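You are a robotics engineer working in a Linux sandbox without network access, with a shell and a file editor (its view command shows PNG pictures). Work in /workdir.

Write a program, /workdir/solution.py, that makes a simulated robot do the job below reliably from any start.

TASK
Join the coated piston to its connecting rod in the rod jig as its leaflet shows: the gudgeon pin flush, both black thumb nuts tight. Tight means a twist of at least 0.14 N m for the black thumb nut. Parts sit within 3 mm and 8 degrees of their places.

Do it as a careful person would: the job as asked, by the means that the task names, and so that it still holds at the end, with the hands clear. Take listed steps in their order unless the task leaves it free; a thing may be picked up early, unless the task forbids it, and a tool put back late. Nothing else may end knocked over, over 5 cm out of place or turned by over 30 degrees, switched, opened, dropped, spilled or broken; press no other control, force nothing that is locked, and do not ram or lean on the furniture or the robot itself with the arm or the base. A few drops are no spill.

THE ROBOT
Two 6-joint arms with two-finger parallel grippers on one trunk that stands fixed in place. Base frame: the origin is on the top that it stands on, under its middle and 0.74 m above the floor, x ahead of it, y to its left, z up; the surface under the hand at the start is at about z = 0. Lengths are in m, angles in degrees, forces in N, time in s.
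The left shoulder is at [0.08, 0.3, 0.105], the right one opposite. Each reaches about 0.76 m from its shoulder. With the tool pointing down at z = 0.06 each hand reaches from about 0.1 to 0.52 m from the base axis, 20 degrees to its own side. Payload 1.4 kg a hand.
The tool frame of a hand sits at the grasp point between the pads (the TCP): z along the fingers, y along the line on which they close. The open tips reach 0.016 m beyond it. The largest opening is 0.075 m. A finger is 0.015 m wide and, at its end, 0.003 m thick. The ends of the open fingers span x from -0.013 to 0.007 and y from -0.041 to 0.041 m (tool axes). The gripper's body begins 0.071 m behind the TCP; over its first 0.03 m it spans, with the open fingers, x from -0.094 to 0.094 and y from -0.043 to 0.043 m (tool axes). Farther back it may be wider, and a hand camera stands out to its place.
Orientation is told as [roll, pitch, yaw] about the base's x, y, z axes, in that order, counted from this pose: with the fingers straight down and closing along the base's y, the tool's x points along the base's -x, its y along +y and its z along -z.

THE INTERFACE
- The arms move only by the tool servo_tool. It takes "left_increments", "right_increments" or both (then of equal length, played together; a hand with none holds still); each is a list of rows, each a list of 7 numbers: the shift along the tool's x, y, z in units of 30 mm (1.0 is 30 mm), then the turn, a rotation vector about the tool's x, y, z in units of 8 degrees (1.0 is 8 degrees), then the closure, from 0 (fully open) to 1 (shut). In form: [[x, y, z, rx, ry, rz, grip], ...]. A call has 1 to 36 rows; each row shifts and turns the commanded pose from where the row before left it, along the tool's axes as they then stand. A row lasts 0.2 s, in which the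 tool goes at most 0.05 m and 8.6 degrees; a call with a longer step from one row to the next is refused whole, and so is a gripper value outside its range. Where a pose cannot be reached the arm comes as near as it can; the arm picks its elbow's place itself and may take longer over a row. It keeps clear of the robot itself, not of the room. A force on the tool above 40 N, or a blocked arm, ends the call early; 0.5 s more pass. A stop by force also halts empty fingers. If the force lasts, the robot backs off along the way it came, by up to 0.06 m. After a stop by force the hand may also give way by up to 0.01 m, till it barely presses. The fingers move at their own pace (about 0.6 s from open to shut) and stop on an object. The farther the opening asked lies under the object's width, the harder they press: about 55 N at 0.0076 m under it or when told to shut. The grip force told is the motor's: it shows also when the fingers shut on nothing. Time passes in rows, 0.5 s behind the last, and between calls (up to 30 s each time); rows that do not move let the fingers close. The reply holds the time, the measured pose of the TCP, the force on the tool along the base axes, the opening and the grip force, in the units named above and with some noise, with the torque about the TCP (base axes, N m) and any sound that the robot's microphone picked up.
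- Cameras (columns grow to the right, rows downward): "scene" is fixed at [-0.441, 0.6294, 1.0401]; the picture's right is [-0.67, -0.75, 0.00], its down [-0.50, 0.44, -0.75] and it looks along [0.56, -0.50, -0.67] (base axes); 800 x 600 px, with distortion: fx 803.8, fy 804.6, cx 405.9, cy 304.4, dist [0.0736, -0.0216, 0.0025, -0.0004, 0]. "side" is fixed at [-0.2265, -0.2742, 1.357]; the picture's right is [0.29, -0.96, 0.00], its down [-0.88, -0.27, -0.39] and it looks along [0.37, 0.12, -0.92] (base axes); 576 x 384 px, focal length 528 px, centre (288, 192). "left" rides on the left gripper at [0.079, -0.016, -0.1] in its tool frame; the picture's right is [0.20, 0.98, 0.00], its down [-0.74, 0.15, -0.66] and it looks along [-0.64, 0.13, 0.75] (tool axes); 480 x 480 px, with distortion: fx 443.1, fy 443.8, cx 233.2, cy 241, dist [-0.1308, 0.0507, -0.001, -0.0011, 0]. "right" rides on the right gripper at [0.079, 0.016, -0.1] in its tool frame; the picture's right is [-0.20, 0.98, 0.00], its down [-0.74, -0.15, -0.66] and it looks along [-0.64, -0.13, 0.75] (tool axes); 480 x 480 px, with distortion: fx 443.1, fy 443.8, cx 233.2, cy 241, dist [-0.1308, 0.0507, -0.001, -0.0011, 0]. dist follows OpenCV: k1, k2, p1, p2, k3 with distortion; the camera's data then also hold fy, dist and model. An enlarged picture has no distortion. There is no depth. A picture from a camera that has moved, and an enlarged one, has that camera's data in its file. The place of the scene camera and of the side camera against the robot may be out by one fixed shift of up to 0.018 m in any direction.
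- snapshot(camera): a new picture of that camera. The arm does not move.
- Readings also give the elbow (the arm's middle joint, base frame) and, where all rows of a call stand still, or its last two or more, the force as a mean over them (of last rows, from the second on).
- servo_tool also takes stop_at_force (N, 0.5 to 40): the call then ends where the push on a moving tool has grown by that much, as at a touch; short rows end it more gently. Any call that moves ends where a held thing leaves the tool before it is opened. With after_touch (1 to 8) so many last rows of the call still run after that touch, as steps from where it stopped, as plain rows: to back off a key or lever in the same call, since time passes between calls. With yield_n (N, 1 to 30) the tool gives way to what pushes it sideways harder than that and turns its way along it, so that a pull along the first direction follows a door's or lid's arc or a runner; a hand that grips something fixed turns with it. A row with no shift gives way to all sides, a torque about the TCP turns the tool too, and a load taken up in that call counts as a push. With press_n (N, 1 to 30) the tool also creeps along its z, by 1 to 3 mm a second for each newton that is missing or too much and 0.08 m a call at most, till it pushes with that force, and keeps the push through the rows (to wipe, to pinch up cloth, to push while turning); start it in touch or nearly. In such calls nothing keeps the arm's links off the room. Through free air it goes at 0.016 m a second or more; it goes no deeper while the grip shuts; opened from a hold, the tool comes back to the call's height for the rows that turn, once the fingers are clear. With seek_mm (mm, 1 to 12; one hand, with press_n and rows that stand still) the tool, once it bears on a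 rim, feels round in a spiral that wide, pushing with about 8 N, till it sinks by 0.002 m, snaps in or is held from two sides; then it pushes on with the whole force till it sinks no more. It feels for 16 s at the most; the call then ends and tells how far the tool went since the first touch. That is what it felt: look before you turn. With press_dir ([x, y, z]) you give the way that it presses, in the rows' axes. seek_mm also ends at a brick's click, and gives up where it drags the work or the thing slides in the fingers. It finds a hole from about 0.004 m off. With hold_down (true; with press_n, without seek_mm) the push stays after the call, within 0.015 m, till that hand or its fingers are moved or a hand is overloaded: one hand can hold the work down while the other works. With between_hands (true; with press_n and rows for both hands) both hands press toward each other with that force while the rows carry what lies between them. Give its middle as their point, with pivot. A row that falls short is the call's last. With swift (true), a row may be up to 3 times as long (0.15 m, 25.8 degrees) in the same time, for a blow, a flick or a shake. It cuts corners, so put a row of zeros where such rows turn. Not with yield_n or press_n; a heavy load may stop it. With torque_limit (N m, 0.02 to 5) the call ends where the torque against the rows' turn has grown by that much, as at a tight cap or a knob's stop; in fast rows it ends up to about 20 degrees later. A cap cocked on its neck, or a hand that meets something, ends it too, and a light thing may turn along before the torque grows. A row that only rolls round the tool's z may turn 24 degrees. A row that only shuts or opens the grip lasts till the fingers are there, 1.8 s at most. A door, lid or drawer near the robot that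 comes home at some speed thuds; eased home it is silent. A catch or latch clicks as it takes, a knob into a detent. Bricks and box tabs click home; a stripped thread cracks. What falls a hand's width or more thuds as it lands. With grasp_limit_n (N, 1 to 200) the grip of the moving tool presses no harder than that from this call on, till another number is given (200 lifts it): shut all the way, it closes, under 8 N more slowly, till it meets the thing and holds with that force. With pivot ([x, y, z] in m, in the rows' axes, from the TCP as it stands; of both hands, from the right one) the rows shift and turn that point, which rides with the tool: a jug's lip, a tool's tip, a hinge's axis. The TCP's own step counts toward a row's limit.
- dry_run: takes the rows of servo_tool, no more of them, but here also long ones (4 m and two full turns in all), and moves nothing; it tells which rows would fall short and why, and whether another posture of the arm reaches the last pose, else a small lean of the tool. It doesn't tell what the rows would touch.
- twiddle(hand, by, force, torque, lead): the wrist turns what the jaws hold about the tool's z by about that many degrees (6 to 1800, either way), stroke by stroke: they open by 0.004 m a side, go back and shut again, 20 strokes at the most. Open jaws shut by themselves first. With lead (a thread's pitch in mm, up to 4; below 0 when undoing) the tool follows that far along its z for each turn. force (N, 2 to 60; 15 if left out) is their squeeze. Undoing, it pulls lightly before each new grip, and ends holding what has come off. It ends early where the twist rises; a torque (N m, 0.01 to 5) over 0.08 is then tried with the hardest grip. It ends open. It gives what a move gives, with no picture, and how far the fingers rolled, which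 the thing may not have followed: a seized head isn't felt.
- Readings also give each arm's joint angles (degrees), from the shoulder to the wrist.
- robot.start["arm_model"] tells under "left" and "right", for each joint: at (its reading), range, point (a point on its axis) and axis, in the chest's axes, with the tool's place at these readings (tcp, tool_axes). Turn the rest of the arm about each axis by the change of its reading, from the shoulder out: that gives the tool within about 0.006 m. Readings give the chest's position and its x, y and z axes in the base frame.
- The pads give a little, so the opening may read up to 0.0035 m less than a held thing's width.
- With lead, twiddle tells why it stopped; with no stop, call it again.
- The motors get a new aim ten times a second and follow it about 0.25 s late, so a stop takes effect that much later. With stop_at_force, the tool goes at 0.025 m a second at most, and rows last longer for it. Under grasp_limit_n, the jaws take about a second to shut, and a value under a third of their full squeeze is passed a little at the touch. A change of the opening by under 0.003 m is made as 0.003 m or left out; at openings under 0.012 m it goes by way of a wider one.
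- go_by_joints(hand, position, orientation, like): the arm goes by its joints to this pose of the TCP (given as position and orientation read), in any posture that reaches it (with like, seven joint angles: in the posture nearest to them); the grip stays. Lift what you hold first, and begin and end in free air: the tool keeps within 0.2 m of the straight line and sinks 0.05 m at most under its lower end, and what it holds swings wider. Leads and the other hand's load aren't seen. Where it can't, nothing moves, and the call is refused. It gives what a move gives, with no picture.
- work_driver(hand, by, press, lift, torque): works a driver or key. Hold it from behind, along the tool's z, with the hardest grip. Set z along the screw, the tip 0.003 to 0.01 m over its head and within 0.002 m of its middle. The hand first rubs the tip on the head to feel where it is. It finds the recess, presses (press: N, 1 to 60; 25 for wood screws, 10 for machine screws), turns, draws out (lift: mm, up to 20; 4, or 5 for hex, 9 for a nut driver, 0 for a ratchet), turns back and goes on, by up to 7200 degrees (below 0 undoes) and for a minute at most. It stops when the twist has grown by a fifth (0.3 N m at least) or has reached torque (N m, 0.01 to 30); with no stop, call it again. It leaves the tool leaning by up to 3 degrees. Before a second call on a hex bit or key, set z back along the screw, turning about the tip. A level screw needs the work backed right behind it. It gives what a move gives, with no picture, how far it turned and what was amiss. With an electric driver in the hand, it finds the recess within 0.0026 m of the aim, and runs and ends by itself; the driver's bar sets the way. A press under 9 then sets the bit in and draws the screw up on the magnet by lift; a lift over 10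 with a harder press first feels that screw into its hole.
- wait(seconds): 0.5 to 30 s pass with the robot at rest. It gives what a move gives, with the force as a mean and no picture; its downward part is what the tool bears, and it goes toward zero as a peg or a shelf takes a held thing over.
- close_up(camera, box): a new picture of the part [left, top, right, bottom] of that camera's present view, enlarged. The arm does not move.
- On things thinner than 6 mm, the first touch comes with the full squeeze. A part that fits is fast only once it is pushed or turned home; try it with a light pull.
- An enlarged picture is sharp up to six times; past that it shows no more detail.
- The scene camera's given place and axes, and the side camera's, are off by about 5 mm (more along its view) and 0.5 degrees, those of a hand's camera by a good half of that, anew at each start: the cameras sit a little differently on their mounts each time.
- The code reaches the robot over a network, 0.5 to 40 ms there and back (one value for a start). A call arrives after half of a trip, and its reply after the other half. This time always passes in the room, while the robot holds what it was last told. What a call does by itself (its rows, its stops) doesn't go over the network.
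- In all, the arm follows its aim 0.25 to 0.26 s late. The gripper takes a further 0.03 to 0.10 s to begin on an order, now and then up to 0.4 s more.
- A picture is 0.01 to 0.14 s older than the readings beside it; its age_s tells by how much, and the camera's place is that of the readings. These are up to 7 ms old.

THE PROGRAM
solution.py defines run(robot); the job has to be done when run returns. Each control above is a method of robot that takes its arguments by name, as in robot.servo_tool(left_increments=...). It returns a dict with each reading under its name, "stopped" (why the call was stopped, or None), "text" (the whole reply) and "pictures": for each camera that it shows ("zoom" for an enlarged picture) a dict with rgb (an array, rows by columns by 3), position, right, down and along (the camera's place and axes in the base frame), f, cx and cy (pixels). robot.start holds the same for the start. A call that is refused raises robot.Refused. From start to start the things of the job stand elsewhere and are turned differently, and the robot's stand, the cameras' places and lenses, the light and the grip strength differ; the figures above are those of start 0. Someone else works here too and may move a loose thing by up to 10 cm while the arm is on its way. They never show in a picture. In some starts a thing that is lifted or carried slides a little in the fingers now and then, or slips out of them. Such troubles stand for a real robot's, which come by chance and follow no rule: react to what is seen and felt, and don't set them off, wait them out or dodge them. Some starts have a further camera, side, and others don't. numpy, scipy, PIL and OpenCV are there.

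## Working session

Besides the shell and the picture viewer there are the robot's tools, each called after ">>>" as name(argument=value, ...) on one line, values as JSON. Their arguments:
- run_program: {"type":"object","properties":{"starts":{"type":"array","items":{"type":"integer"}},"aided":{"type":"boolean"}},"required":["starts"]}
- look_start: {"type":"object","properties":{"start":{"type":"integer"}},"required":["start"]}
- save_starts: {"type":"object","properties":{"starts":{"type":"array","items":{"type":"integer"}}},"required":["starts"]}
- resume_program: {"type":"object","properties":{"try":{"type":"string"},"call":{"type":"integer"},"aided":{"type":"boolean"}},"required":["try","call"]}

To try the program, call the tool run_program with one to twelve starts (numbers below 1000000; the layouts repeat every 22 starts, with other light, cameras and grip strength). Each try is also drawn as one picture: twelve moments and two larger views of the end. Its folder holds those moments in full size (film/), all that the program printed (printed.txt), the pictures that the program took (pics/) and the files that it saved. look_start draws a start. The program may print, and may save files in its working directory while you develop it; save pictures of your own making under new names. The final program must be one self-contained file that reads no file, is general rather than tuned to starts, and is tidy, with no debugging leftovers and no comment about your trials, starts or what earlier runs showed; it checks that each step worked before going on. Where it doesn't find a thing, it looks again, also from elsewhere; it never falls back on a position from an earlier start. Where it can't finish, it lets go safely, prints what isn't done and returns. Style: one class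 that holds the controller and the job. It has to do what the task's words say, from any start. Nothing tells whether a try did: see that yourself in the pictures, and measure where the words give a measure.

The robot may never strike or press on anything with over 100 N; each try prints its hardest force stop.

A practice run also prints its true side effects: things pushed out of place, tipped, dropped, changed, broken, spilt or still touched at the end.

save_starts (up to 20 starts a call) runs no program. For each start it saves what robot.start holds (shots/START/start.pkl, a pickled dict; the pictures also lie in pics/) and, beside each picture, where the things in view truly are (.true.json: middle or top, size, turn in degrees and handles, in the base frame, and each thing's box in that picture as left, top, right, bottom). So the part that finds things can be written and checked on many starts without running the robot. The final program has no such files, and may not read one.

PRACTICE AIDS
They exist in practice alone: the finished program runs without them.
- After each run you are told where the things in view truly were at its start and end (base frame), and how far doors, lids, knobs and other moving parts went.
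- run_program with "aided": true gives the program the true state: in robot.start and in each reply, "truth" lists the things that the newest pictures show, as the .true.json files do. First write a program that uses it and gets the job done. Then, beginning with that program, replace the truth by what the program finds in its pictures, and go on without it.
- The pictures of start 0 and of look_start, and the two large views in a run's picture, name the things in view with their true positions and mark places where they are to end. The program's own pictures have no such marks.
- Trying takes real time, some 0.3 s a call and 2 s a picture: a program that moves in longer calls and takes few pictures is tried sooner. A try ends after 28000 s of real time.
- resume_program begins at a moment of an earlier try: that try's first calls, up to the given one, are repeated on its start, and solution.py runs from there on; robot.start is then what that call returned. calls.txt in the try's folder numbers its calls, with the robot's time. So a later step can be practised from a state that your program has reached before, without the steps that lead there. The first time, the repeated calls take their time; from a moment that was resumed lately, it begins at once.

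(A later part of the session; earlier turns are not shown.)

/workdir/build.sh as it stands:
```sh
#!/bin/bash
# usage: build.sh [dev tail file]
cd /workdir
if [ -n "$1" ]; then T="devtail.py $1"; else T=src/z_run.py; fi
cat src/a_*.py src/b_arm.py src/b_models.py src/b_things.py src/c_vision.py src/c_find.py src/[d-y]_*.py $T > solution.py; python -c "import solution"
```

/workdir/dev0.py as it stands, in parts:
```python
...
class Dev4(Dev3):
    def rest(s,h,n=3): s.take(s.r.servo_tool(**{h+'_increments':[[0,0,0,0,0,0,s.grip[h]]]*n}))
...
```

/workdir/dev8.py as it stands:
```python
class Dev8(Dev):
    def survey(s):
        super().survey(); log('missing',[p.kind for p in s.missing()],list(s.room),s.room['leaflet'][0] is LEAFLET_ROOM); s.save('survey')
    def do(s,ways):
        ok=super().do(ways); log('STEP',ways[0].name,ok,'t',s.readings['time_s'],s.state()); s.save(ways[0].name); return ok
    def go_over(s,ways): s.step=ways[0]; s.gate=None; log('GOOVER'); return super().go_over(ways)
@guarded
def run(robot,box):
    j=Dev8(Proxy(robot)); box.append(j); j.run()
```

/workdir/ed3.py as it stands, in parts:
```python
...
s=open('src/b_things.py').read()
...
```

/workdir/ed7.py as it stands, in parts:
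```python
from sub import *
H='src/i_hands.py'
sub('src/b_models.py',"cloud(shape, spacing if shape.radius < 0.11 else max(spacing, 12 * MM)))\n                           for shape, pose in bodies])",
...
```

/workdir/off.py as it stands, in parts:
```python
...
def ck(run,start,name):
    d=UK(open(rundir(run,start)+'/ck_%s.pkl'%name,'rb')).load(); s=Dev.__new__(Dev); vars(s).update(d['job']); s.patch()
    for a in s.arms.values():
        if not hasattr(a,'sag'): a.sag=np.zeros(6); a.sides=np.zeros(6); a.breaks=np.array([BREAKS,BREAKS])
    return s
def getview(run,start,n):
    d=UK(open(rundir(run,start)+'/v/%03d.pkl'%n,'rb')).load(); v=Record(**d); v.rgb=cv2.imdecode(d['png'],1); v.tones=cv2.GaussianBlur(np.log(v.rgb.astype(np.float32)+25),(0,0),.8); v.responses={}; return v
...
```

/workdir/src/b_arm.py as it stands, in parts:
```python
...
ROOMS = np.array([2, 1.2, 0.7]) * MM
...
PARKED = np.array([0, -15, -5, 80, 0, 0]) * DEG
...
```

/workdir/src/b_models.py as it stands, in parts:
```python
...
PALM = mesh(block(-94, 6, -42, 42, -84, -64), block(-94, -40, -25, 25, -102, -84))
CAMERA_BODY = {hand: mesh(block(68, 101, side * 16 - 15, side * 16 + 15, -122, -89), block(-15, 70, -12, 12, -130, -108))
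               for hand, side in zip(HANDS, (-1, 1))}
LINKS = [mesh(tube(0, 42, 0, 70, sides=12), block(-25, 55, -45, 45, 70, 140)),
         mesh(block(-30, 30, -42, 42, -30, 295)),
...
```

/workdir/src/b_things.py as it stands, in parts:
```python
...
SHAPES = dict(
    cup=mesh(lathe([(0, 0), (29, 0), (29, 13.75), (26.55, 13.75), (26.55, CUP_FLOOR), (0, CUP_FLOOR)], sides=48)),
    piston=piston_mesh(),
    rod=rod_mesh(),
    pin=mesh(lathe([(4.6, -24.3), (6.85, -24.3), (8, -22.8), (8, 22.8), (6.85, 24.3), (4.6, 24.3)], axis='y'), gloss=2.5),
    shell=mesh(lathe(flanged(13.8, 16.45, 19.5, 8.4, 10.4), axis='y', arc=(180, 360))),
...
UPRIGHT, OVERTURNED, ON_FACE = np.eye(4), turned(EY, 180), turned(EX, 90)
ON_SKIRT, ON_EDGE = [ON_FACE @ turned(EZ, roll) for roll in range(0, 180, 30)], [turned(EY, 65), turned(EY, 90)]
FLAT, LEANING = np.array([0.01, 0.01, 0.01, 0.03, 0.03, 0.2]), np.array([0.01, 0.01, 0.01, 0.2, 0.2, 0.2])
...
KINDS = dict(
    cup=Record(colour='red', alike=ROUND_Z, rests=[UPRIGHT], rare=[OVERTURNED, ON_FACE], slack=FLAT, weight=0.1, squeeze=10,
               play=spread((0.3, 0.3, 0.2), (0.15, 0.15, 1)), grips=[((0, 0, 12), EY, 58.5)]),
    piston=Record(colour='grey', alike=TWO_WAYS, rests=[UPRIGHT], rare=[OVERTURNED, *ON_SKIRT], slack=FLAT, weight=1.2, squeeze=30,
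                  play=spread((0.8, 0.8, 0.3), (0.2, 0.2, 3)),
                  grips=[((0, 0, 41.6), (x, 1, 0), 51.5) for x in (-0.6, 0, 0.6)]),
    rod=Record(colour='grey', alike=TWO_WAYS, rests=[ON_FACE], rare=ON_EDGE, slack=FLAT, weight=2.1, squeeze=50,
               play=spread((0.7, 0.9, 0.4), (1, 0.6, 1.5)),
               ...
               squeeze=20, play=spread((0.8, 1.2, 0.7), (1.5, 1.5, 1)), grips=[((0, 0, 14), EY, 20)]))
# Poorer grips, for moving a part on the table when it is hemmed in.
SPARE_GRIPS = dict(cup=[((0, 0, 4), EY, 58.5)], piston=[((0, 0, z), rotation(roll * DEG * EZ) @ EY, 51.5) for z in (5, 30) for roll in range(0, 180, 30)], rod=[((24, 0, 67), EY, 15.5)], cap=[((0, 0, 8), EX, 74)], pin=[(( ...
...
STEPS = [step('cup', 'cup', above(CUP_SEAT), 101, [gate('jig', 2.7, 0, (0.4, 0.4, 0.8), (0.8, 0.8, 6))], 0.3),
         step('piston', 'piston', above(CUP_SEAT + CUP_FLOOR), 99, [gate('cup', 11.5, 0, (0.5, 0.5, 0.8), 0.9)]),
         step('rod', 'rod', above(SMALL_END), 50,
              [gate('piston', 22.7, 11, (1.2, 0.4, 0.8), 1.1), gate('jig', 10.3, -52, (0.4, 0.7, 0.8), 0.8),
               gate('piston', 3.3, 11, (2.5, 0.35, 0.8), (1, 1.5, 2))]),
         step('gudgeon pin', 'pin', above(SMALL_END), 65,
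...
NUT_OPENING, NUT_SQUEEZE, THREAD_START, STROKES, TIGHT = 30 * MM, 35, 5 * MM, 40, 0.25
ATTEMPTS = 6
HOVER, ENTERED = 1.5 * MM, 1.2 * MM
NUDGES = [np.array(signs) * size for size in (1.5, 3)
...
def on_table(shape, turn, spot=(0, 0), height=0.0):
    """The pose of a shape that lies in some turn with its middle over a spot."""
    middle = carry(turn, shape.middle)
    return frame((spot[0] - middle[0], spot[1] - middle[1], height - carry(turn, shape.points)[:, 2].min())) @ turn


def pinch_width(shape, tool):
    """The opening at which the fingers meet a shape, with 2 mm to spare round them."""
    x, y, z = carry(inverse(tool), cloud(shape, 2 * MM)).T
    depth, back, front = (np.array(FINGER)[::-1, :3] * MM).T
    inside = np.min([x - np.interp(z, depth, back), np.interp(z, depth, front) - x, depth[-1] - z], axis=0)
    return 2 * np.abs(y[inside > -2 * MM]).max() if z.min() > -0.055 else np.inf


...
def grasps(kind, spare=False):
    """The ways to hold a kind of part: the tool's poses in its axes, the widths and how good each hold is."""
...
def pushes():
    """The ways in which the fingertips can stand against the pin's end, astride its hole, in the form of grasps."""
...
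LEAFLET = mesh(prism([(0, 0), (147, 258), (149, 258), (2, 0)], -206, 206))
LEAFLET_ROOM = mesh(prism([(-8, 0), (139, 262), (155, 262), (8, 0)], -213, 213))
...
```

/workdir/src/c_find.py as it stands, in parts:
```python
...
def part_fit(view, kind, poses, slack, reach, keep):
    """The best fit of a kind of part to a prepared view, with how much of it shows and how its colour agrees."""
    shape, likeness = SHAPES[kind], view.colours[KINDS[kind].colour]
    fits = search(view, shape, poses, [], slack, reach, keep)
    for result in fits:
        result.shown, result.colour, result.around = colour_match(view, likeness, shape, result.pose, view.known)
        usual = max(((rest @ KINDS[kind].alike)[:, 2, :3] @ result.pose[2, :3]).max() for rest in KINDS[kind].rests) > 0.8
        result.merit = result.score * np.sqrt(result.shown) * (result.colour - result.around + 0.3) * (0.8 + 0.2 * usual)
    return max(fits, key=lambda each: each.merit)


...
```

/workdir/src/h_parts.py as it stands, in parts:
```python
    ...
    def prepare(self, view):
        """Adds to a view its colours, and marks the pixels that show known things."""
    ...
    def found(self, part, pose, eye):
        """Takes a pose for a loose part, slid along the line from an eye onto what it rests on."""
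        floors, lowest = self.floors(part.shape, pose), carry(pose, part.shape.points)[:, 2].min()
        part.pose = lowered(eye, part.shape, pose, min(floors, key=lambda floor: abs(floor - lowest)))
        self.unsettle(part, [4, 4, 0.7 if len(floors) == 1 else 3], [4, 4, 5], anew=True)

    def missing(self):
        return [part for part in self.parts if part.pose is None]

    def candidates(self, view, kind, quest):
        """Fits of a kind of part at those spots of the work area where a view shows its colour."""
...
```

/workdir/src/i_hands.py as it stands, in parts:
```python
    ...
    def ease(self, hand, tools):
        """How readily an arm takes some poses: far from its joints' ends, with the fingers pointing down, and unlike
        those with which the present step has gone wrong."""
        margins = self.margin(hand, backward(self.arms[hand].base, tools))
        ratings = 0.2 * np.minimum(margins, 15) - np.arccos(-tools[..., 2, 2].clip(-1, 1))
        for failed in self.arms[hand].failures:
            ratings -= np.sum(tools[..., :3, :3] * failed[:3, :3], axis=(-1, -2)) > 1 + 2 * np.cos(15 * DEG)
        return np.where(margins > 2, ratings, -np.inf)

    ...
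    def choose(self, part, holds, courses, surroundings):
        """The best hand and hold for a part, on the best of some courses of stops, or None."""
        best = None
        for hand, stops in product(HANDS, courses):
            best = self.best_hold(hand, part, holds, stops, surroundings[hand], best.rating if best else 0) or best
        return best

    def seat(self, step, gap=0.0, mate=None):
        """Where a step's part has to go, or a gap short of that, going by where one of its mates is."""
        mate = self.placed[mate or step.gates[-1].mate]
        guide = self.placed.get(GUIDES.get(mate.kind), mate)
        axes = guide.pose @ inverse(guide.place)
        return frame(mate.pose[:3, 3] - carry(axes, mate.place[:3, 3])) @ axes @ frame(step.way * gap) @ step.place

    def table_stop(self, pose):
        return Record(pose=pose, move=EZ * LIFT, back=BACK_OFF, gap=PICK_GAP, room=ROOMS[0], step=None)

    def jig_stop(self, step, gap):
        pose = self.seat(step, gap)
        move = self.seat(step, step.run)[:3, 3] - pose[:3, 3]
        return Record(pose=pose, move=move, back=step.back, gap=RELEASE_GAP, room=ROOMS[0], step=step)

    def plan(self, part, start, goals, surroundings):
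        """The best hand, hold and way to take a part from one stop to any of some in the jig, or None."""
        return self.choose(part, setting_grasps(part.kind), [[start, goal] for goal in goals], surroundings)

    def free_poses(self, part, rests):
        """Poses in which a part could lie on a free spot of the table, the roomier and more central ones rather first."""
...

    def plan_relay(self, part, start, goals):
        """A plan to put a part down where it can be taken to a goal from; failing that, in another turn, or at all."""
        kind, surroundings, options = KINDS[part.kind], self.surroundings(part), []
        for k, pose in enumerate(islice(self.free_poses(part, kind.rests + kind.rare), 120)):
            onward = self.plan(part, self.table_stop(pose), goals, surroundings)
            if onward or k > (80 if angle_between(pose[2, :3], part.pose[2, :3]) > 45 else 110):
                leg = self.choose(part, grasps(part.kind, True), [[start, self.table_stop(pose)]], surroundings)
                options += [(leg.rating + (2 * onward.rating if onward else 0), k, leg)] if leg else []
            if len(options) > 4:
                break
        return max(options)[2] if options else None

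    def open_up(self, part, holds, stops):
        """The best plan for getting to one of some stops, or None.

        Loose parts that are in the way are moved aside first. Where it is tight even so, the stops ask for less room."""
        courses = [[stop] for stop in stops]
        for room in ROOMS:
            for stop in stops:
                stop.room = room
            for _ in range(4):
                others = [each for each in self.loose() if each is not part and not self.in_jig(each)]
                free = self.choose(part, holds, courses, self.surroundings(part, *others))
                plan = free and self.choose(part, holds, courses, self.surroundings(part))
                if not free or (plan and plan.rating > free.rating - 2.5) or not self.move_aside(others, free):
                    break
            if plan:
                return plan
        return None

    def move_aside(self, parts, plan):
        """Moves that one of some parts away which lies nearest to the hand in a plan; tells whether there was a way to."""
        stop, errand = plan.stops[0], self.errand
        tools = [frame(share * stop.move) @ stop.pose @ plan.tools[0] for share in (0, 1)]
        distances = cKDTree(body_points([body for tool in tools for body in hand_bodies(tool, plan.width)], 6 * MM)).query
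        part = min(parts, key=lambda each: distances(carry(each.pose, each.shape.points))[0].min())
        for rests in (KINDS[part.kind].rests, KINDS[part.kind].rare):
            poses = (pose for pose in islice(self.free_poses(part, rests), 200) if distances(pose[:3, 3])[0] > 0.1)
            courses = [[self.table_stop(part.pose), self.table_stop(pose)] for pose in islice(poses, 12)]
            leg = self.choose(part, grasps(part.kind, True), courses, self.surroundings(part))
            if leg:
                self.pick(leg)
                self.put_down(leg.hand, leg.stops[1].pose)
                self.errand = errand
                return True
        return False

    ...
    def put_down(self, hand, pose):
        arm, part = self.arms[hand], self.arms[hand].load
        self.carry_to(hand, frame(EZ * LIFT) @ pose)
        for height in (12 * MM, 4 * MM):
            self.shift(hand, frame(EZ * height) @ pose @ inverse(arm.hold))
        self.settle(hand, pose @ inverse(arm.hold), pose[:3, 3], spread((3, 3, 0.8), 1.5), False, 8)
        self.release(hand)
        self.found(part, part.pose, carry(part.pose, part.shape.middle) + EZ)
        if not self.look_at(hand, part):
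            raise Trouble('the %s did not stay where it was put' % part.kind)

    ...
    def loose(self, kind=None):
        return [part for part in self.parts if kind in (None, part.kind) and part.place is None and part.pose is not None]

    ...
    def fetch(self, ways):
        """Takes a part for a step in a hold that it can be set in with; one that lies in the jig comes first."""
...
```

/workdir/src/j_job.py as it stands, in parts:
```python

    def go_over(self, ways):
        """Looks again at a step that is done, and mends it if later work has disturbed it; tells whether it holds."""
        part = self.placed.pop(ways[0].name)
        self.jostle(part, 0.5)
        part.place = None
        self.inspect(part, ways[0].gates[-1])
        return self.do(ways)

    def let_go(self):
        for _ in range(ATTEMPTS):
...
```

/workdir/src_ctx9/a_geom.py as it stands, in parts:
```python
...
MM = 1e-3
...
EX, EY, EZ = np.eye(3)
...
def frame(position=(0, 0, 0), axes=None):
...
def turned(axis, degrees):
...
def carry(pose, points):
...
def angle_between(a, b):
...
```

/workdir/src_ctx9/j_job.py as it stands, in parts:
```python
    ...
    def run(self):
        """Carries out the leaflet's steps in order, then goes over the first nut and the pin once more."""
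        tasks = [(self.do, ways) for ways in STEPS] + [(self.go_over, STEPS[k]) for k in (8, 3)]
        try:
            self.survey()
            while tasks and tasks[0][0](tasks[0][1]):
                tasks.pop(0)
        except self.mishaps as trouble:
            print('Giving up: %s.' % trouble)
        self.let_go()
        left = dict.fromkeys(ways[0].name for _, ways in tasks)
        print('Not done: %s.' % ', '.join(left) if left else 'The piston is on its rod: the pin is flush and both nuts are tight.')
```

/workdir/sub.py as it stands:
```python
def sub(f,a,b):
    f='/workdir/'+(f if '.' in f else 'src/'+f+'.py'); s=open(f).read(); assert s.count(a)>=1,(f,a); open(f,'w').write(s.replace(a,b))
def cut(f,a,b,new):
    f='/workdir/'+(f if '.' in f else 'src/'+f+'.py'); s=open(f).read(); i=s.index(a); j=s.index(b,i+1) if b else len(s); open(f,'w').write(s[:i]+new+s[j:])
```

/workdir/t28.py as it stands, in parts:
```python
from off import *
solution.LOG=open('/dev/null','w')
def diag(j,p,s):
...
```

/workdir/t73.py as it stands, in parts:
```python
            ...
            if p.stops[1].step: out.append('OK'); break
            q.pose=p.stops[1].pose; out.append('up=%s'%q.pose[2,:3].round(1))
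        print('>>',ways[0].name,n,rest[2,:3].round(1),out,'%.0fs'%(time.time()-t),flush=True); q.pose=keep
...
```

```bash
cd /workdir && cat > ed9.py <<'E'
from sub import *
T='src/b_things.py'; H='src/i_hands.py'
sub(T,"""def pinch_width(""",'''def nearest_up(kind, rests, pose):
    """Of the directions of a part that point up in some rests, the one that does so most nearly in a pose."""
    ups = np.concatenate([(rest @ KINDS[kind].alike)[:, 2, :3] for rest in rests]) @ pose[:3, :3].T
    return ups[np.argmax(ups[:, 2])]


def tipped(kind, pose, rests, most):
    """A part's pose on the table, tipped toward the nearest of some rests by some degrees at most."""
    shape, up = SHAPES[kind], nearest_up(kind, rests, pose)
    turn = turned(np.cross(up, EZ) / (np.hypot(*up[:2]) + 1e-9), min(angle_between(up, EZ), most))
    return on_table(shape, turn @ frame(axes=pose[:3, :3]), carry(pose, shape.middle), carry(pose, shape.points)[:, 2].min())


def pinch_width(''')
sub('src/c_find.py',"usual = max(((rest @ KINDS[kind].alike)[:, 2, :3] @ result.pose[2, :3]).max() for rest in KINDS[kind].rests) > 0.8","usual = nearest_up(kind, KINDS[kind].rests, result.pose)[2] > 0.8")
cut(H,"    def plan_relay(","    def open_up(",'''    def plan_leg(self, part, start, poses, surroundings):
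        """The best plan for moving a part to one of some poses on the table, or None. It tips the last of the way itself."""
        courses = [[start, self.table_stop(tipped(part.kind, pose, [part.pose], LEAN))] for pose in poses]
        return self.choose(part, grasps(part.kind, True), courses, surroundings)

    def plan_relay(self, part, start, goals):
        """A plan to put a part down where it can be taken to a goal from; failing that, in another turn, or at all."""
        kind, surroundings, options = KINDS[part.kind], self.surroundings(part), []
        poses = list(islice(self.free_poses(part, kind.rests * len(kind.rare) + kind.rare), 120))
        for pose in poses:
            onward = self.plan(part, self.table_stop(pose), goals, surroundings)
            leg = onward and self.plan_leg(part, start, [pose], surroundings)
            options += [(leg.rating + 2 * onward.rating, len(options), leg)] if leg else []
            if len(options) > 4:
                break
        if options:
            return max(options)[2]
        others = [pose for pose in poses if nearest_up(part.kind, [part.pose], pose)[2] < 0.7]
        return self.plan_leg(part, start, others[:40], surroundings) or self.plan_leg(part, start, poses[:20], surroundings)

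''')
sub(H,"""            courses = [[self.table_stop(part.pose), self.table_stop(pose)] for pose in islice(poses, 12)]
            leg = self.choose(part, grasps(part.kind, True), courses, self.surroundings(part))
""","""            leg = self.plan_leg(part, self.table_stop(part.pose), islice(poses, 12), self.surroundings(part))
""")
sub(H,"""        self.found(part, part.pose, carry(part.pose, part.shape.middle) + EZ)
""","""        pose = tipped(part.kind, part.pose, KINDS[part.kind].rests + KINDS[part.kind].rare, 2 * LEAN)
        self.found(part, pose, carry(pose, part.shape.middle) + EZ)
""")
sub(H,"""        return np.where(margins > 2, ratings, -np.inf)""","""        lowest = (tools[..., 2, :3] @ HAND_CORNERS.T).min(-1) + tools[..., 2, 3]
        return np.where((margins > 2) & (lowest > 0), ratings, -np.inf)""")
sub(H,'''        """How readily an arm takes some poses: far from its joints' ends, with the fingers pointing down, and unlike
        those with which the present step has gone wrong."""''','''        """How readily an arm takes some poses: above the table, far from its joints' ends, with the fingers pointing
        down, and unlike those with which the present step has gone wrong."""''')
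sub('src/b_models.py',"LINKS = [","HAND_CORNERS = np.r_[PALM.points, CAMERA_BODY['left'].points]\nLINKS = [")
sub(T,"ATTEMPTS = 6\n","ATTEMPTS, LEAN = 6, 14\n")
E
python ed9.py && sed -i "s/^HAND_CORNERS = .*/HAND_CORNERS = {hand: np.r_[PALM.points, CAMERA_BODY[hand].points] for hand in HANDS}/" src/b_models.py && sed -i "s/@ HAND_CORNERS.T/@ HAND_CORNERS[hand].T/" src/i_hands.py && ./build.sh dev8.py && export OMP_NUM_THREADS=1 && (timeout 560 python -u t73.py cup piston rod cap > o1.txt &) ; timeout 560 python -u t73.py pin shell spool nut > o2.txt; grep -h ">>\|Error" o1.txt o2.txt
```

```text
>> cup 1 [-0.  0. -1.] ['left 14.8 [35, 41]', 'up=[-0.   1.  -0.2]', 'left 14.3 [46, 46]', 'up=[ 0.2 -0.1  1. ]', 'right 17.1 [1, 15]', 'OK'] 215s
>> cup 2 [0. 1. 0.] ['right 20.3 [42, 38]', 'up=[-0.   0.2  1. ]', 'right 16.9 [7, 15]', 'OK'] 30s
>> piston 1 [-0.  0. -1.] ['left 16.7 [50, 26]', 'up=[ 1.   0.  -0.2]', 'left 12.0 [38, 65]', 'OK'] 11s
>> piston 2 [0. 1. 0.] ['right 14.9 [45, 31]', 'up=[0.  0.2 1. ]', 'right 21.4 [20, 15]', 'OK'] 5s
>> gudgeon pin 1 [0. 1. 0.] ['left 19.2 [40, 50]', 'OK'] 2s
>> lower shell 0 [0. 0. 1.] ['right 19.6 [15, 15]', 'OK'] 1s
>> lower shell 1 [-0.  0. -1.] ['left 7.7 [30, 46]', 'up=[ 0.   1.  -0.2]', 'left 14.0 [46, 16]', 'up=[-0.   0.2 -1. ]', 'left 14.0 [16, 46]', 'up=[-0.   1.  -0.2]', 'right 13.9 [43, 46]', 'up=[-0.   0.2  1. ]'] 100s
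>> lower shell 2 [0. 1. 0.] ['left 15.4 [30, 46]', 'up=[0.  0.2 1. ]', 'right 18.9 [20, 15]', 'OK'] 11s
>> journal 1 [0. 1. 0.] ['right 16.7 [35, 41]', 'up=[-0.  -0.2  1. ]', 'left 20.5 [13, 50]', 'OK'] 9s
>> upper shell 0 [0. 0. 1.] ['right 16.6 [40, 36]', 'up=[-0.   1.   0.2]', 'left 17.0 [46, 16]', 'up=[-0.   0.2  1. ]', 'left 17.0 [41, 21]', 'up=[0.  1.  0.2]', 'left 17.0 [41, 21]', 'up=[0.  0.2 1. ]'] 56s
>> upper shell 1 [-0.  0. -1.] ['right 14.6 [20, 20]', 'OK'] 0s
>> upper shell 2 [0. 1. 0.] ['right 13.4 [45, 31]', 'up=[-0.   0.2 -1. ]', 'right 14.5 [24, 20]', 'OK'] 5s
>> near nut 1 [-0.  0. -1.] ['right 15.4 [40, 36]', 'up=[-0.   1.  -0.2]', 'left 11.1 [43, 46]', 'up=[ 0.2 -0.1  1. ]', 'right 18.2 [1, 15]', 'OK'] 22s
>> near nut 2 [0. 1. 0.] ['right 13.3 [37, 41]', 'up=[-0.   0.2  1. ]', 'right 18.2 [3, 15]', 'OK'] 4s
>> far nut 1 [-0.  0. -1.] ['right 15.4 [40, 36]', 'up=[-0.   1.  -0.2]', 'right 17.4 [26, 36]', 'up=[-0.2 -0.1 -1. ]', 'right 17.4 [36, 26]', 'up=[-0.   1.  -0.2]', 'left 11.4 [43, 46]', 'up=[ 0.2 -0.1  1. ]'] 63s
>> far nut 2 [0. 1. 0.] ['right 18.5 [40, 36]', 'up=[0.  0.2 1. ]', 'right 18.2 [1, 15]', 'OK'] 3s
```

```bash
cd /workdir && sed -i "s/q.pose=p.stops\[1\].pose;/q.pose=tipped(kind,p.stops[1].pose,K.rests+K.rare,28);/" t73.py && export OMP_NUM_THREADS=1 OPENBLAS_NUM_THREADS=1 && (timeout 560 python -u t73.py rod cap > o1.txt &) ; timeout 560 python -u t73.py shell nut > o2.txt; sleep 20; grep -h ">>\|Error" o1.txt o2.txt; pgrep -f t73
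```

```text
>> lower shell 0 [0. 0. 1.] ['right 19.8 [15, 15]', 'OK'] 2s
>> lower shell 1 [-0.  0. -1.] ['right 3.4 [25, 51]', 'up=[-0.  1. -0.]', 'left 16.7 [40, 36]', 'up=[-0.  0.  1.]', 'right 19.8 [15, 15]', 'OK'] 43s
>> lower shell 2 [0. 1. 0.] ['left 16.7 [40, 36]', 'up=[0. 0. 1.]', 'right 19.8 [15, 15]', 'OK'] 14s
>> upper shell 0 [0. 0. 1.] ['left 16.7 [30, 46]', 'up=[0. 1. 0.]', 'right 11.4 [40, 36]', 'up=[-0.  0. -1.]', 'right 14.6 [20, 20]', 'OK'] 21s
>> upper shell 1 [-0.  0. -1.] ['right 14.6 [20, 20]', 'OK'] 0s
>> upper shell 2 [0. 1. 0.] ['left 13.5 [45, 31]', 'up=[-0.  0. -1.]', 'right 14.6 [20, 20]', 'OK'] 6s
>> near nut 1 [-0.  0. -1.] ['left 15.4 [40, 36]', 'up=[-0.  1. -0.]', 'left 16.1 [39, 36]', 'up=[-0.  0. -1.]', 'left 15.4 [39, 36]', 'up=[-0.  1. -0.]', 'right 16.5 [45, 36]', 'up=[ 0. -0.  1.]'] 66s
>> near nut 2 [0. 1. 0.] ['right 16.1 [40, 36]', 'up=[-0.  0. -1.]', 'right 15.4 [39, 36]', 'up=[ 0.  1. -0.]', 'left 17.9 [40, 38]', 'up=[ 0. -0.  1.]', 'right 18.0 [14, 15]', 'OK'] 47s
>> far nut 1 [-0.  0. -1.] ['right 15.4 [40, 36]', 'up=[-0.  1. -0.]', 'left 16.8 [35, 41]', 'up=[ 0. -0.  1.]', 'right 18.0 [14, 15]', 'OK'] 18s
>> far nut 2 [0. 1. 0.] ['left 16.7 [35, 41]', 'up=[0. 0. 1.]', 'right 18.0 [14, 15]', 'OK'] 2sgrep: o1.txt: binary file matches
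```

```bash
cd /workdir && grep -a -h ">>\|Error" o1.txt | tail -4
```

```text
>> piston 7 [ 0.5 -0.9  0. ] ['right 18.1 [44, 43]', 'up=[ 0.1 -0.2  1. ]', 'right 21.5 [14, 15]', 'OK'] 11s
>> rod 1 [-0.9  0.   0.4] ['right 18.9 [68, 30]', 'OK'] 1s
>> rod 2 [-1.  0.  0.] ['left 17.9 [0, 11]', 'up=[-1.  -0.   0.2]', 'left 17.5 [1, 1]', 'up=[-1.  -0.   0.2]', 'left 17.6 [1, 1]', 'up=[-1.  -0.   0.2]', 'left 18.0 [1, 1]', 'up=[-1.   0.   0.2]'] 29s
>> cap 1 [0. 1. 0.] ['right 15.2 [0, 0]', 'up=[0. 1. 0.]', 'left 9.7 [35, 41]', 'up=[-0.   0.2  1. ]', 'right 18.7 [24, 20]', 'OK'] 25s
```

```bash
cd /workdir && cat > ed10.py <<'E'
from sub import *
T='src/b_things.py'
cut(T,"# Poorer grips, for moving","PARTS = ",'''# Poorer grips, for moving a part on the table when it is hemmed in or has fallen over.
SPARE_GRIPS = dict(cup=[((0, 0, 4), EY, 58.5)], rod=[((24, 0, 67), EY, 15.5)], pin=[((0, 0, 0), EY, 49)],
                   piston=[((0, 0, z), rest[0, :3], 51.5) for z in (5, 30) for rest in ON_SKIRT],
                   shell=[((0, 9.4, -3), EX, 39)], spool=[((0, 13, 0), EX, 32)], cap=[((0, 0, 8), EX, 74)])
''')
sub(T,"ON_SKIRT, ON_EDGE = [ON_FACE @ turned(EZ, roll) for roll in range(0, 180, 30)], [turned(EY, 65), turned(EY, 90)]","ON_EDGE, ON_SKIRT = turned(EY, 65), [ON_FACE @ turned(EZ, roll) for roll in range(0, 180, 30)]")
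sub(T,"rare=ON_EDGE,","rare=[ON_EDGE],")
E
python ed10.py && ./build.sh dev8.py && cat > t74.py <<'E'
from off import *
j=ck(27,15,'rod'); ims=[]
for n in (482,483,485):
    v=getview(27,15,n); j.prepare(v); K=KINDS['rod']
    for rests in ([ON_EDGE],[turned(EY,90)],K.rests):
        c=j.candidates(v,'rod',Record(rests=rests,slack=LEANING))
        print(n,[(round(e.score,2),round(e.merit,2),e.pose[2,:3].round(2),(e.pose[:3,3]*1e3).round()) for e in c[:2]])
E
python t74.py
```

```text
482 [(np.float64(0.54), np.float64(0.46), array([-0.91,  0.03,  0.42]), array([168.,  59.,  15.])), (np.float64(0.51), np.float64(0.43), array([-0.91,  0.03,  0.42]), array([167.,  58.,  16.]))]
482 [(np.float64(0.42), np.float64(0.32), array([-1.  , -0.01,  0.05]), array([159.,  51.,  30.])), (np.float64(0.42), np.float64(0.32), array([-1.  ,  0.02,  0.09]), array([160.,  52.,  28.]))]
482 []
483 [(np.float64(0.51), np.float64(0.48), array([-0.91,  0.02,  0.42]), array([168.,  51.,  14.])), (np.float64(0.48), np.float64(0.46), array([-0.91,  0.02,  0.42]), array([169.,  53.,  12.]))]
483 [(np.float64(0.34), np.float64(0.24), array([-1.  , -0.07, -0.01]), array([162.,  40.,  29.])), (np.float64(0.33), np.float64(0.24), array([-1.  , -0.05,  0.06]), array([160.,  41.,  26.]))]
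483 []
485 [(np.float64(0.52), np.float64(0.48), array([-0.91,  0.01,  0.42]), array([170.,  53.,  12.])), (np.float64(0.49), np.float64(0.42), array([-0.91,  0.02,  0.42]), array([160.,  46.,  22.]))]
485 [(np.float64(0.39), np.float64(0.32), array([-0.99, -0.03,  0.16]), array([162.,  47.,  22.])), (np.float64(0.36), np.float64(0.27), array([-1.  , -0.01,  0.06]), array([145.,  33.,  43.]))]
485 []
```

```bash
cd /workdir && for s in 10 0 12; do echo "== $s"; grep -A10 "^STEP gudgeon pin" runs/027_start$s/log.txt | tail -11 | cut -c1-80; done; grep -n "TURN\|STEP\|STROKE\|GOOVER\|PUSH" runs/027_start10/log.txt | sed -n 4,80p | cut -c1-60 | awk '{printf "%s; ", $0} END{print ""}' | sed 's/[0-9]*:TURN //g' | cut -c1-1500
```

```text
== 10
STEP gudgeon pin True t 1974.4 
     cup         [ 0.52 -0.05  0.04 |-0.01  0.07  0.22]
     piston      [ 1.00 -0.77  0.01 |-0.21  0.16 -0.24]
     rod         [ 1.45 -0.67 -0.06 |-0.10 -1.91 -0.47]
     lower shell [-0.89 -1.07 -0.14 |-0.15 -0.44  0.41]
     journal     [-0.72 -1.62 -0.26 |-0.46 -0.61 -0.10]
     upper shell [-1.04 -1.01 -0.18 |-0.43 -0.38 -0.03]
     cap         [-1.36 -0.25 -0.28 | 0.14 -1.32 -0.07]
     far nut     [-1.41 -0.20  1.25 |-0.24 -1.53 -0.28]
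     near nut    [-1.54 -0.29 -0.55 | 0.10 -1.86 -0.16]
     gudgeon pin [ 0.85 -1.40 -0.14 | 0.06 -0.01  0.54]
== 0
STEP gudgeon pin True t 2282.6 
     cup         [ 0.22 -0.14  0.16 |-0.02  0.07 -0.10]
     piston      [ 0.34 -0.07 -0.03 | 0.17  0.14 -0.38]
     rod         [ 0.20 -0.38  0.04 |-0.35 -0.86 -0.17]
     lower shell [-0.74 -0.05 -0.24 | 0.01 -0.30 -0.01]
     journal     [-0.54  0.14 -0.26 |-0.08 -0.37 -0.28]
     upper shell [-0.51  0.02 -0.17 |-0.69 -0.53 -0.04]
     cap         [-0.97  0.31 -0.21 |-0.06 -0.53  0.03]
     far nut     [-0.54 -0.27  0.85 |-0.25 -0.15 -0.23]
     near nut    [-0.87  0.12  0.06 |-0.09 -0.89  0.11]
     gudgeon pin [ 0.19 -0.89  0.03 | 0.01  0.03 -0.17]
== 12
STEP gudgeon pin True t 2697.8 
     cup         [ 0.25 -0.36  0.45 |-0.21  0.00 -0.04]
     piston      [ 0.87 -0.59  0.04 |-0.05  0.06 -0.02]
     rod         [ 0.62 -0.85 -0.24 | 0.09 -1.05 -0.31]
     lower shell [ 0.08 -0.86 -0.12 |-0.31 -1.86  0.15]
     journal     [ 0.47 -2.15 -0.20 |-0.76  0.10 -0.21]
     upper shell [ 0.12 -1.38 -0.25 |-0.43 -0.41  0.40]
     cap         [-0.45 -1.05 -0.50 |-0.14 -0.95 -0.03]
     far nut     [ 0.61  0.01  0.30 |-0.15  0.53  0.24]
     near nut    [ 1.11 -0.39  0.47 | 0.30 -0.77  0.38]
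     gudgeon pin [ 0.93 -0.49 -0.12 | 0.25 -0.09  0.14]
271: PUSH left gap 19.4 beyond 0.0 z [ 0.08 -0.82 -0.57]; 305:STEP gudgeon pin True t 729.7 ; 351:STEP lower shell True t 805.0 ; 401:STEP journal True t 898.0 ; 447:STEP upper shell True t 977.9 ; 526:STEP cap True t 1116.8 ; 568:STROKE PLAN right 234 tilt 0 q [  58.48    3.55    4.8  ; False; False; False; False; False; False; False; False; False; False; True; True; 659:STEP near nut True t 1498.0 ; 702:STROKE PLAN right 228 tilt 5 q [  47.49   14.54   -9.16 ; False; False; False; False; False; False; False; False; False; True; True; 786:STEP far nut True t 1882.3 ; 798:GOOVER; 803:STROKE PLAN right 234 tilt 0 q [  58.92    3.6     4.83 ; True; True; 824:STEP near nut True t 1948.7 ; 836:GOOVER; 847:STEP gudgeon pin True t 1974.4 ; 
```

```bash
cd /workdir && cat > ed11.py <<'E'
from sub import *
sub('src/j_job.py',"""        tasks = [(self.do, ways) for ways in STEPS] + [(self.go_over, STEPS[k]) for k in (8, 3)]
""","""        steps = {ways[0].name: ways for ways in STEPS}
        tasks = [(self.do, ways) for ways in STEPS] + [(self.go_over, steps[name]) for name in ('near nut', 'gudgeon pin')]
""")
E
python ed11.py && ./build.sh dev8.py && cat > t43.py <<'E'
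from off import *
solution.LOG=open('/dev/null','w')
for x in sys.argv[1:]:
    run,st=map(int,x.split(':')); j=ck(run,st,'survey'); j.errand=None; out=[]; t0=time.time()
    for a in j.arms.values(): a.read=PARKED.copy()
    if j.room["leaflet"][0] is LEAFLET: j.room["leaflet"]=(LEAFLET_ROOM,j.room["leaflet"][1])
    def pick(p): out.append('%s%s %s%.0f'%(p.part.kind,'' if p.stops[1].step else '~',p.hand[0],p.rating)+''.join('(%.1f)'%(s.room*1e3) for s in p.stops if s.room<ROOMS[0])); j.arms[p.hand].load=None; j.errand=p
    def put_down(h,pose): q=j.errand.part; q.pose=tipped(q.kind,pose,KINDS[q.kind].rests+KINDS[q.kind].rare,28)
    j.pick=pick; j.put_down=put_down
    for ways in STEPS:
        try: p=j.fetch(ways); q=p.part
        except Trouble as e: out.append('!!'+str(e)); q=(j.loose(ways[0].kind) or [p for p in j.missing() if p.kind==ways[0].kind])[0]
        q.pose=j.seat(ways[0])
        if q.kind=='pin':
          for step in ways:
            stop=j.jig_stop(step,3*MM); stop.move,stop.back,stop.gap=stop.move*.032/step.run,0,0
            p=j.open_up(q,pushes(),[stop]); out.append('push '+(p and '%s%.0f'%(p.hand[0],p.rating) or '!!'))
        q.place=ways[0].place; j.placed[ways[0].name]=q
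    print(x,', '.join(out),'%.0fs'%(time.time()-t0),flush=True)
E
export OMP_NUM_THREADS=1 OPENBLAS_NUM_THREADS=1; (timeout 570 python -u t43.py 27:14 27:11 27:13 27:0 27:2 27:8 27:9 > o1.txt 2>&1 &) ; timeout 570 python -u t43.py 27:15 27:12 27:10 26:1 26:3 26:4 26:5 26:6 26:7 > o2.txt 2>&1; cat o1.txt o2.txt
```

```text
27:14 spool~ r20, cup r17, piston r18, rod~ l19, rod r17, pin r16, push l9, push r9, shell r20, spool r22, shell r14, cap r19, nut r18, nut r17 80s
27:11 cup r17, piston l19, rod~ l19, rod l18, pin l19, push l9, push r9, shell r19, spool r21, shell r14, cap r19, nut r18, nut r15 40s
27:13 cup r17, piston l17, rod~ l19, rod l18, pin r17, push l9, push r9, shell r19, spool r22, shell r14, cap r19, nut r17, nut r13 38s
27:0 cup r17, piston r22, rod l15, pin r17, push l9, push r9, shell r20, spool r19, shell r13, cap r12, nut r18, nut r18 34s
27:2 cup r17, piston r22, rod~ r18, rod l18, pin r18, push l9, push r9, shell r19, spool r22, shell r12, cap r20, nut r19, nut r19 42s
27:8 cup r17, piston l19, rod l14, pin r17, push l9, push r9, shell r20, spool r22, shell r14, cap r19, nut r18, nut r18 45s
27:9 cup r17, piston r18, rod l16, !!a pin was not found, push l9, push r9, shell r20, spool r22, shell r15, cap r19, nut r18, nut r17 16s
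27:15 cup r17, piston r22, rod~ r18, rod l18, pin r19, push l9, push r9, shell r20, spool r22, shell r15, cap r19, nut r18, nut r17 36s
27:12 cup r17, piston r22, rod l17, pin r17, push l9, push r9, shell r18, spool r21, shell r12, cap r19, nut r18, nut r17 41s
27:10 cup r17, piston r20, rod l18, pin r18, push l9, push r8, shell r20, spool r21, shell r14, cap r19, nut r18, nut r18 46s
26:1 cup r17, piston l20, rod~ l19, rod l18, pin r19, push l9, push r9, shell r20, spool r22, shell r14, cap~ l20, cap r19, nut r18, nut r16 47s
26:3 cup r17, piston l16, rod~ l19, rod l18, !!a pin was not found, push l9, push r9, shell r20, spool r22, shell r15, cap r19, nut r18, nut r18 20s
26:4 cup r17, piston l19, rod~ l19, rod l18, pin r19, push l9, push r9, shell r20, spool r20, shell r14, cap r19, nut r18, nut l17 42s
26:5 cup r17, piston r22, rod~ l19, rod l18, pin r19, push l9, push r9, shell r20, spool~ r18, spool r22, shell r15, cap~ r14, cap r19, nut r18, nut r18 50s
26:6 cup r17, piston l19, rod l17, pin r19, push l9, push r9, shell r19, spool r22, shell r14, cap r19, nut r17, nut r15 37s
26:7 cup r17, piston r21, rod l19, pin r19, push l9, push r9, shell r20, spool r18, shell r14, cap r19, nut r18, nut r18 37s
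```

```bash
cd /workdir && ls && wc -l src/*.py && cat build.sh
```

```text
__pycache__
ba.py
build.sh
cal10.pkl
camu.py
dev0.py
dev1.py
dev2.py
dev3.py
dev4.py
dev5.py
dev6.py
dev7.py
dev8.py
dev_r.py
devlib.py
devtail.py
dv.py
e1.py
e2.py
e3.py
e4.py
ed1.py
ed10.py
ed11.py
ed2.py
ed3.py
ed4.py
ed5.py
ed6.py
ed7.py
ed8.py
ed9.py
finger.pkl
jig.pkl
jigs.pkl
kin.py
mem.txt
mk.sh
mont.py
new_hands.txt
nuts.py
o1.txt
o2.txt
off.py
parts.pkl
parts2.pkl
parts_p.py
pics
play.pkl
plot.py
prof
pulserows.pkl
runs
shots
showp.py
solution.py
src
src_ctx2
src_ctx7
src_ctx8
src_ctx9
start0
sub.py
t1.py
t10.py
t11.py
t12.py
t13.py
t14.py
t15.py
t16.py
t17.py
t18.py
t19.py
t2.py
t20.py
t21.py
t22.py
t23.py
t24.py
t25.py
t26.py
t27.py
t28.py
t29.py
t3.py
t30.py
t31.py
t32.py
t33.py
t34.py
t35.py
t36.py
t37.py
t38.py
t39.py
t4.py
t40.py
t41.py
t42.py
t43.py
t5.py
t50.py
t51.py
t52.py
t53.py
t54.py
t55.py
t56.py
t57.py
t58.py
t59.py
t6.py
t60.py
t61.py
t62.py
t63.py
t64.py
t65.py
t66.py
t67.py
t7.py
t70.py
t71.py
t72.py
t73.py
t74.py
t8.py
t9.py
view
which.txt
z13.pkl
   192 src/a_geom.py
   125 src/b_arm.py
    72 src/b_models.py
   242 src/b_things.py
   157 src/c_find.py
   209 src/c_vision.py
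   285 src/f_move.py
   265 src/g_look.py
   111 src/h_parts.py
   619 src/i_hands.py
    29 src/j_job.py
     4 src/z_run.py
  2310 total
#!/bin/bash
# usage: build.sh [dev tail file]
cd /workdir
if [ -n "$1" ]; then T="devtail.py $1"; else T=src/z_run.py; fi
cat src/a_*.py src/b_arm.py src/b_models.py src/b_things.py src/c_vision.py src/c_find.py src/[d-y]_*.py $T > solution.py; python -c "import solution"
```

```bash
cd /workdir && ./build.sh dev8.py && cat dev8.py && df -h /workdir | tail -1 && free -m && du -sh runs
```

```text
class Dev8(Dev):
    def survey(s):
        super().survey(); log('missing',[p.kind for p in s.missing()],list(s.room),s.room['leaflet'][0] is LEAFLET_ROOM); s.save('survey')
    def do(s,ways):
        ok=super().do(ways); log('STEP',ways[0].name,ok,'t',s.readings['time_s'],s.state()); s.save(ways[0].name); return ok
    def go_over(s,ways): s.step=ways[0]; s.gate=None; log('GOOVER'); return super().go_over(ways)
@guarded
def run(robot,box):
    j=Dev8(Proxy(robot)); box.append(j); j.run()
/dev/vda        252G  7.0G   75G   9% /
               total        used        free      shared  buff/cache   available
Mem:            3984         428        3421          13         408        3555
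Swap:              0           0           0
5.4G	runs
```

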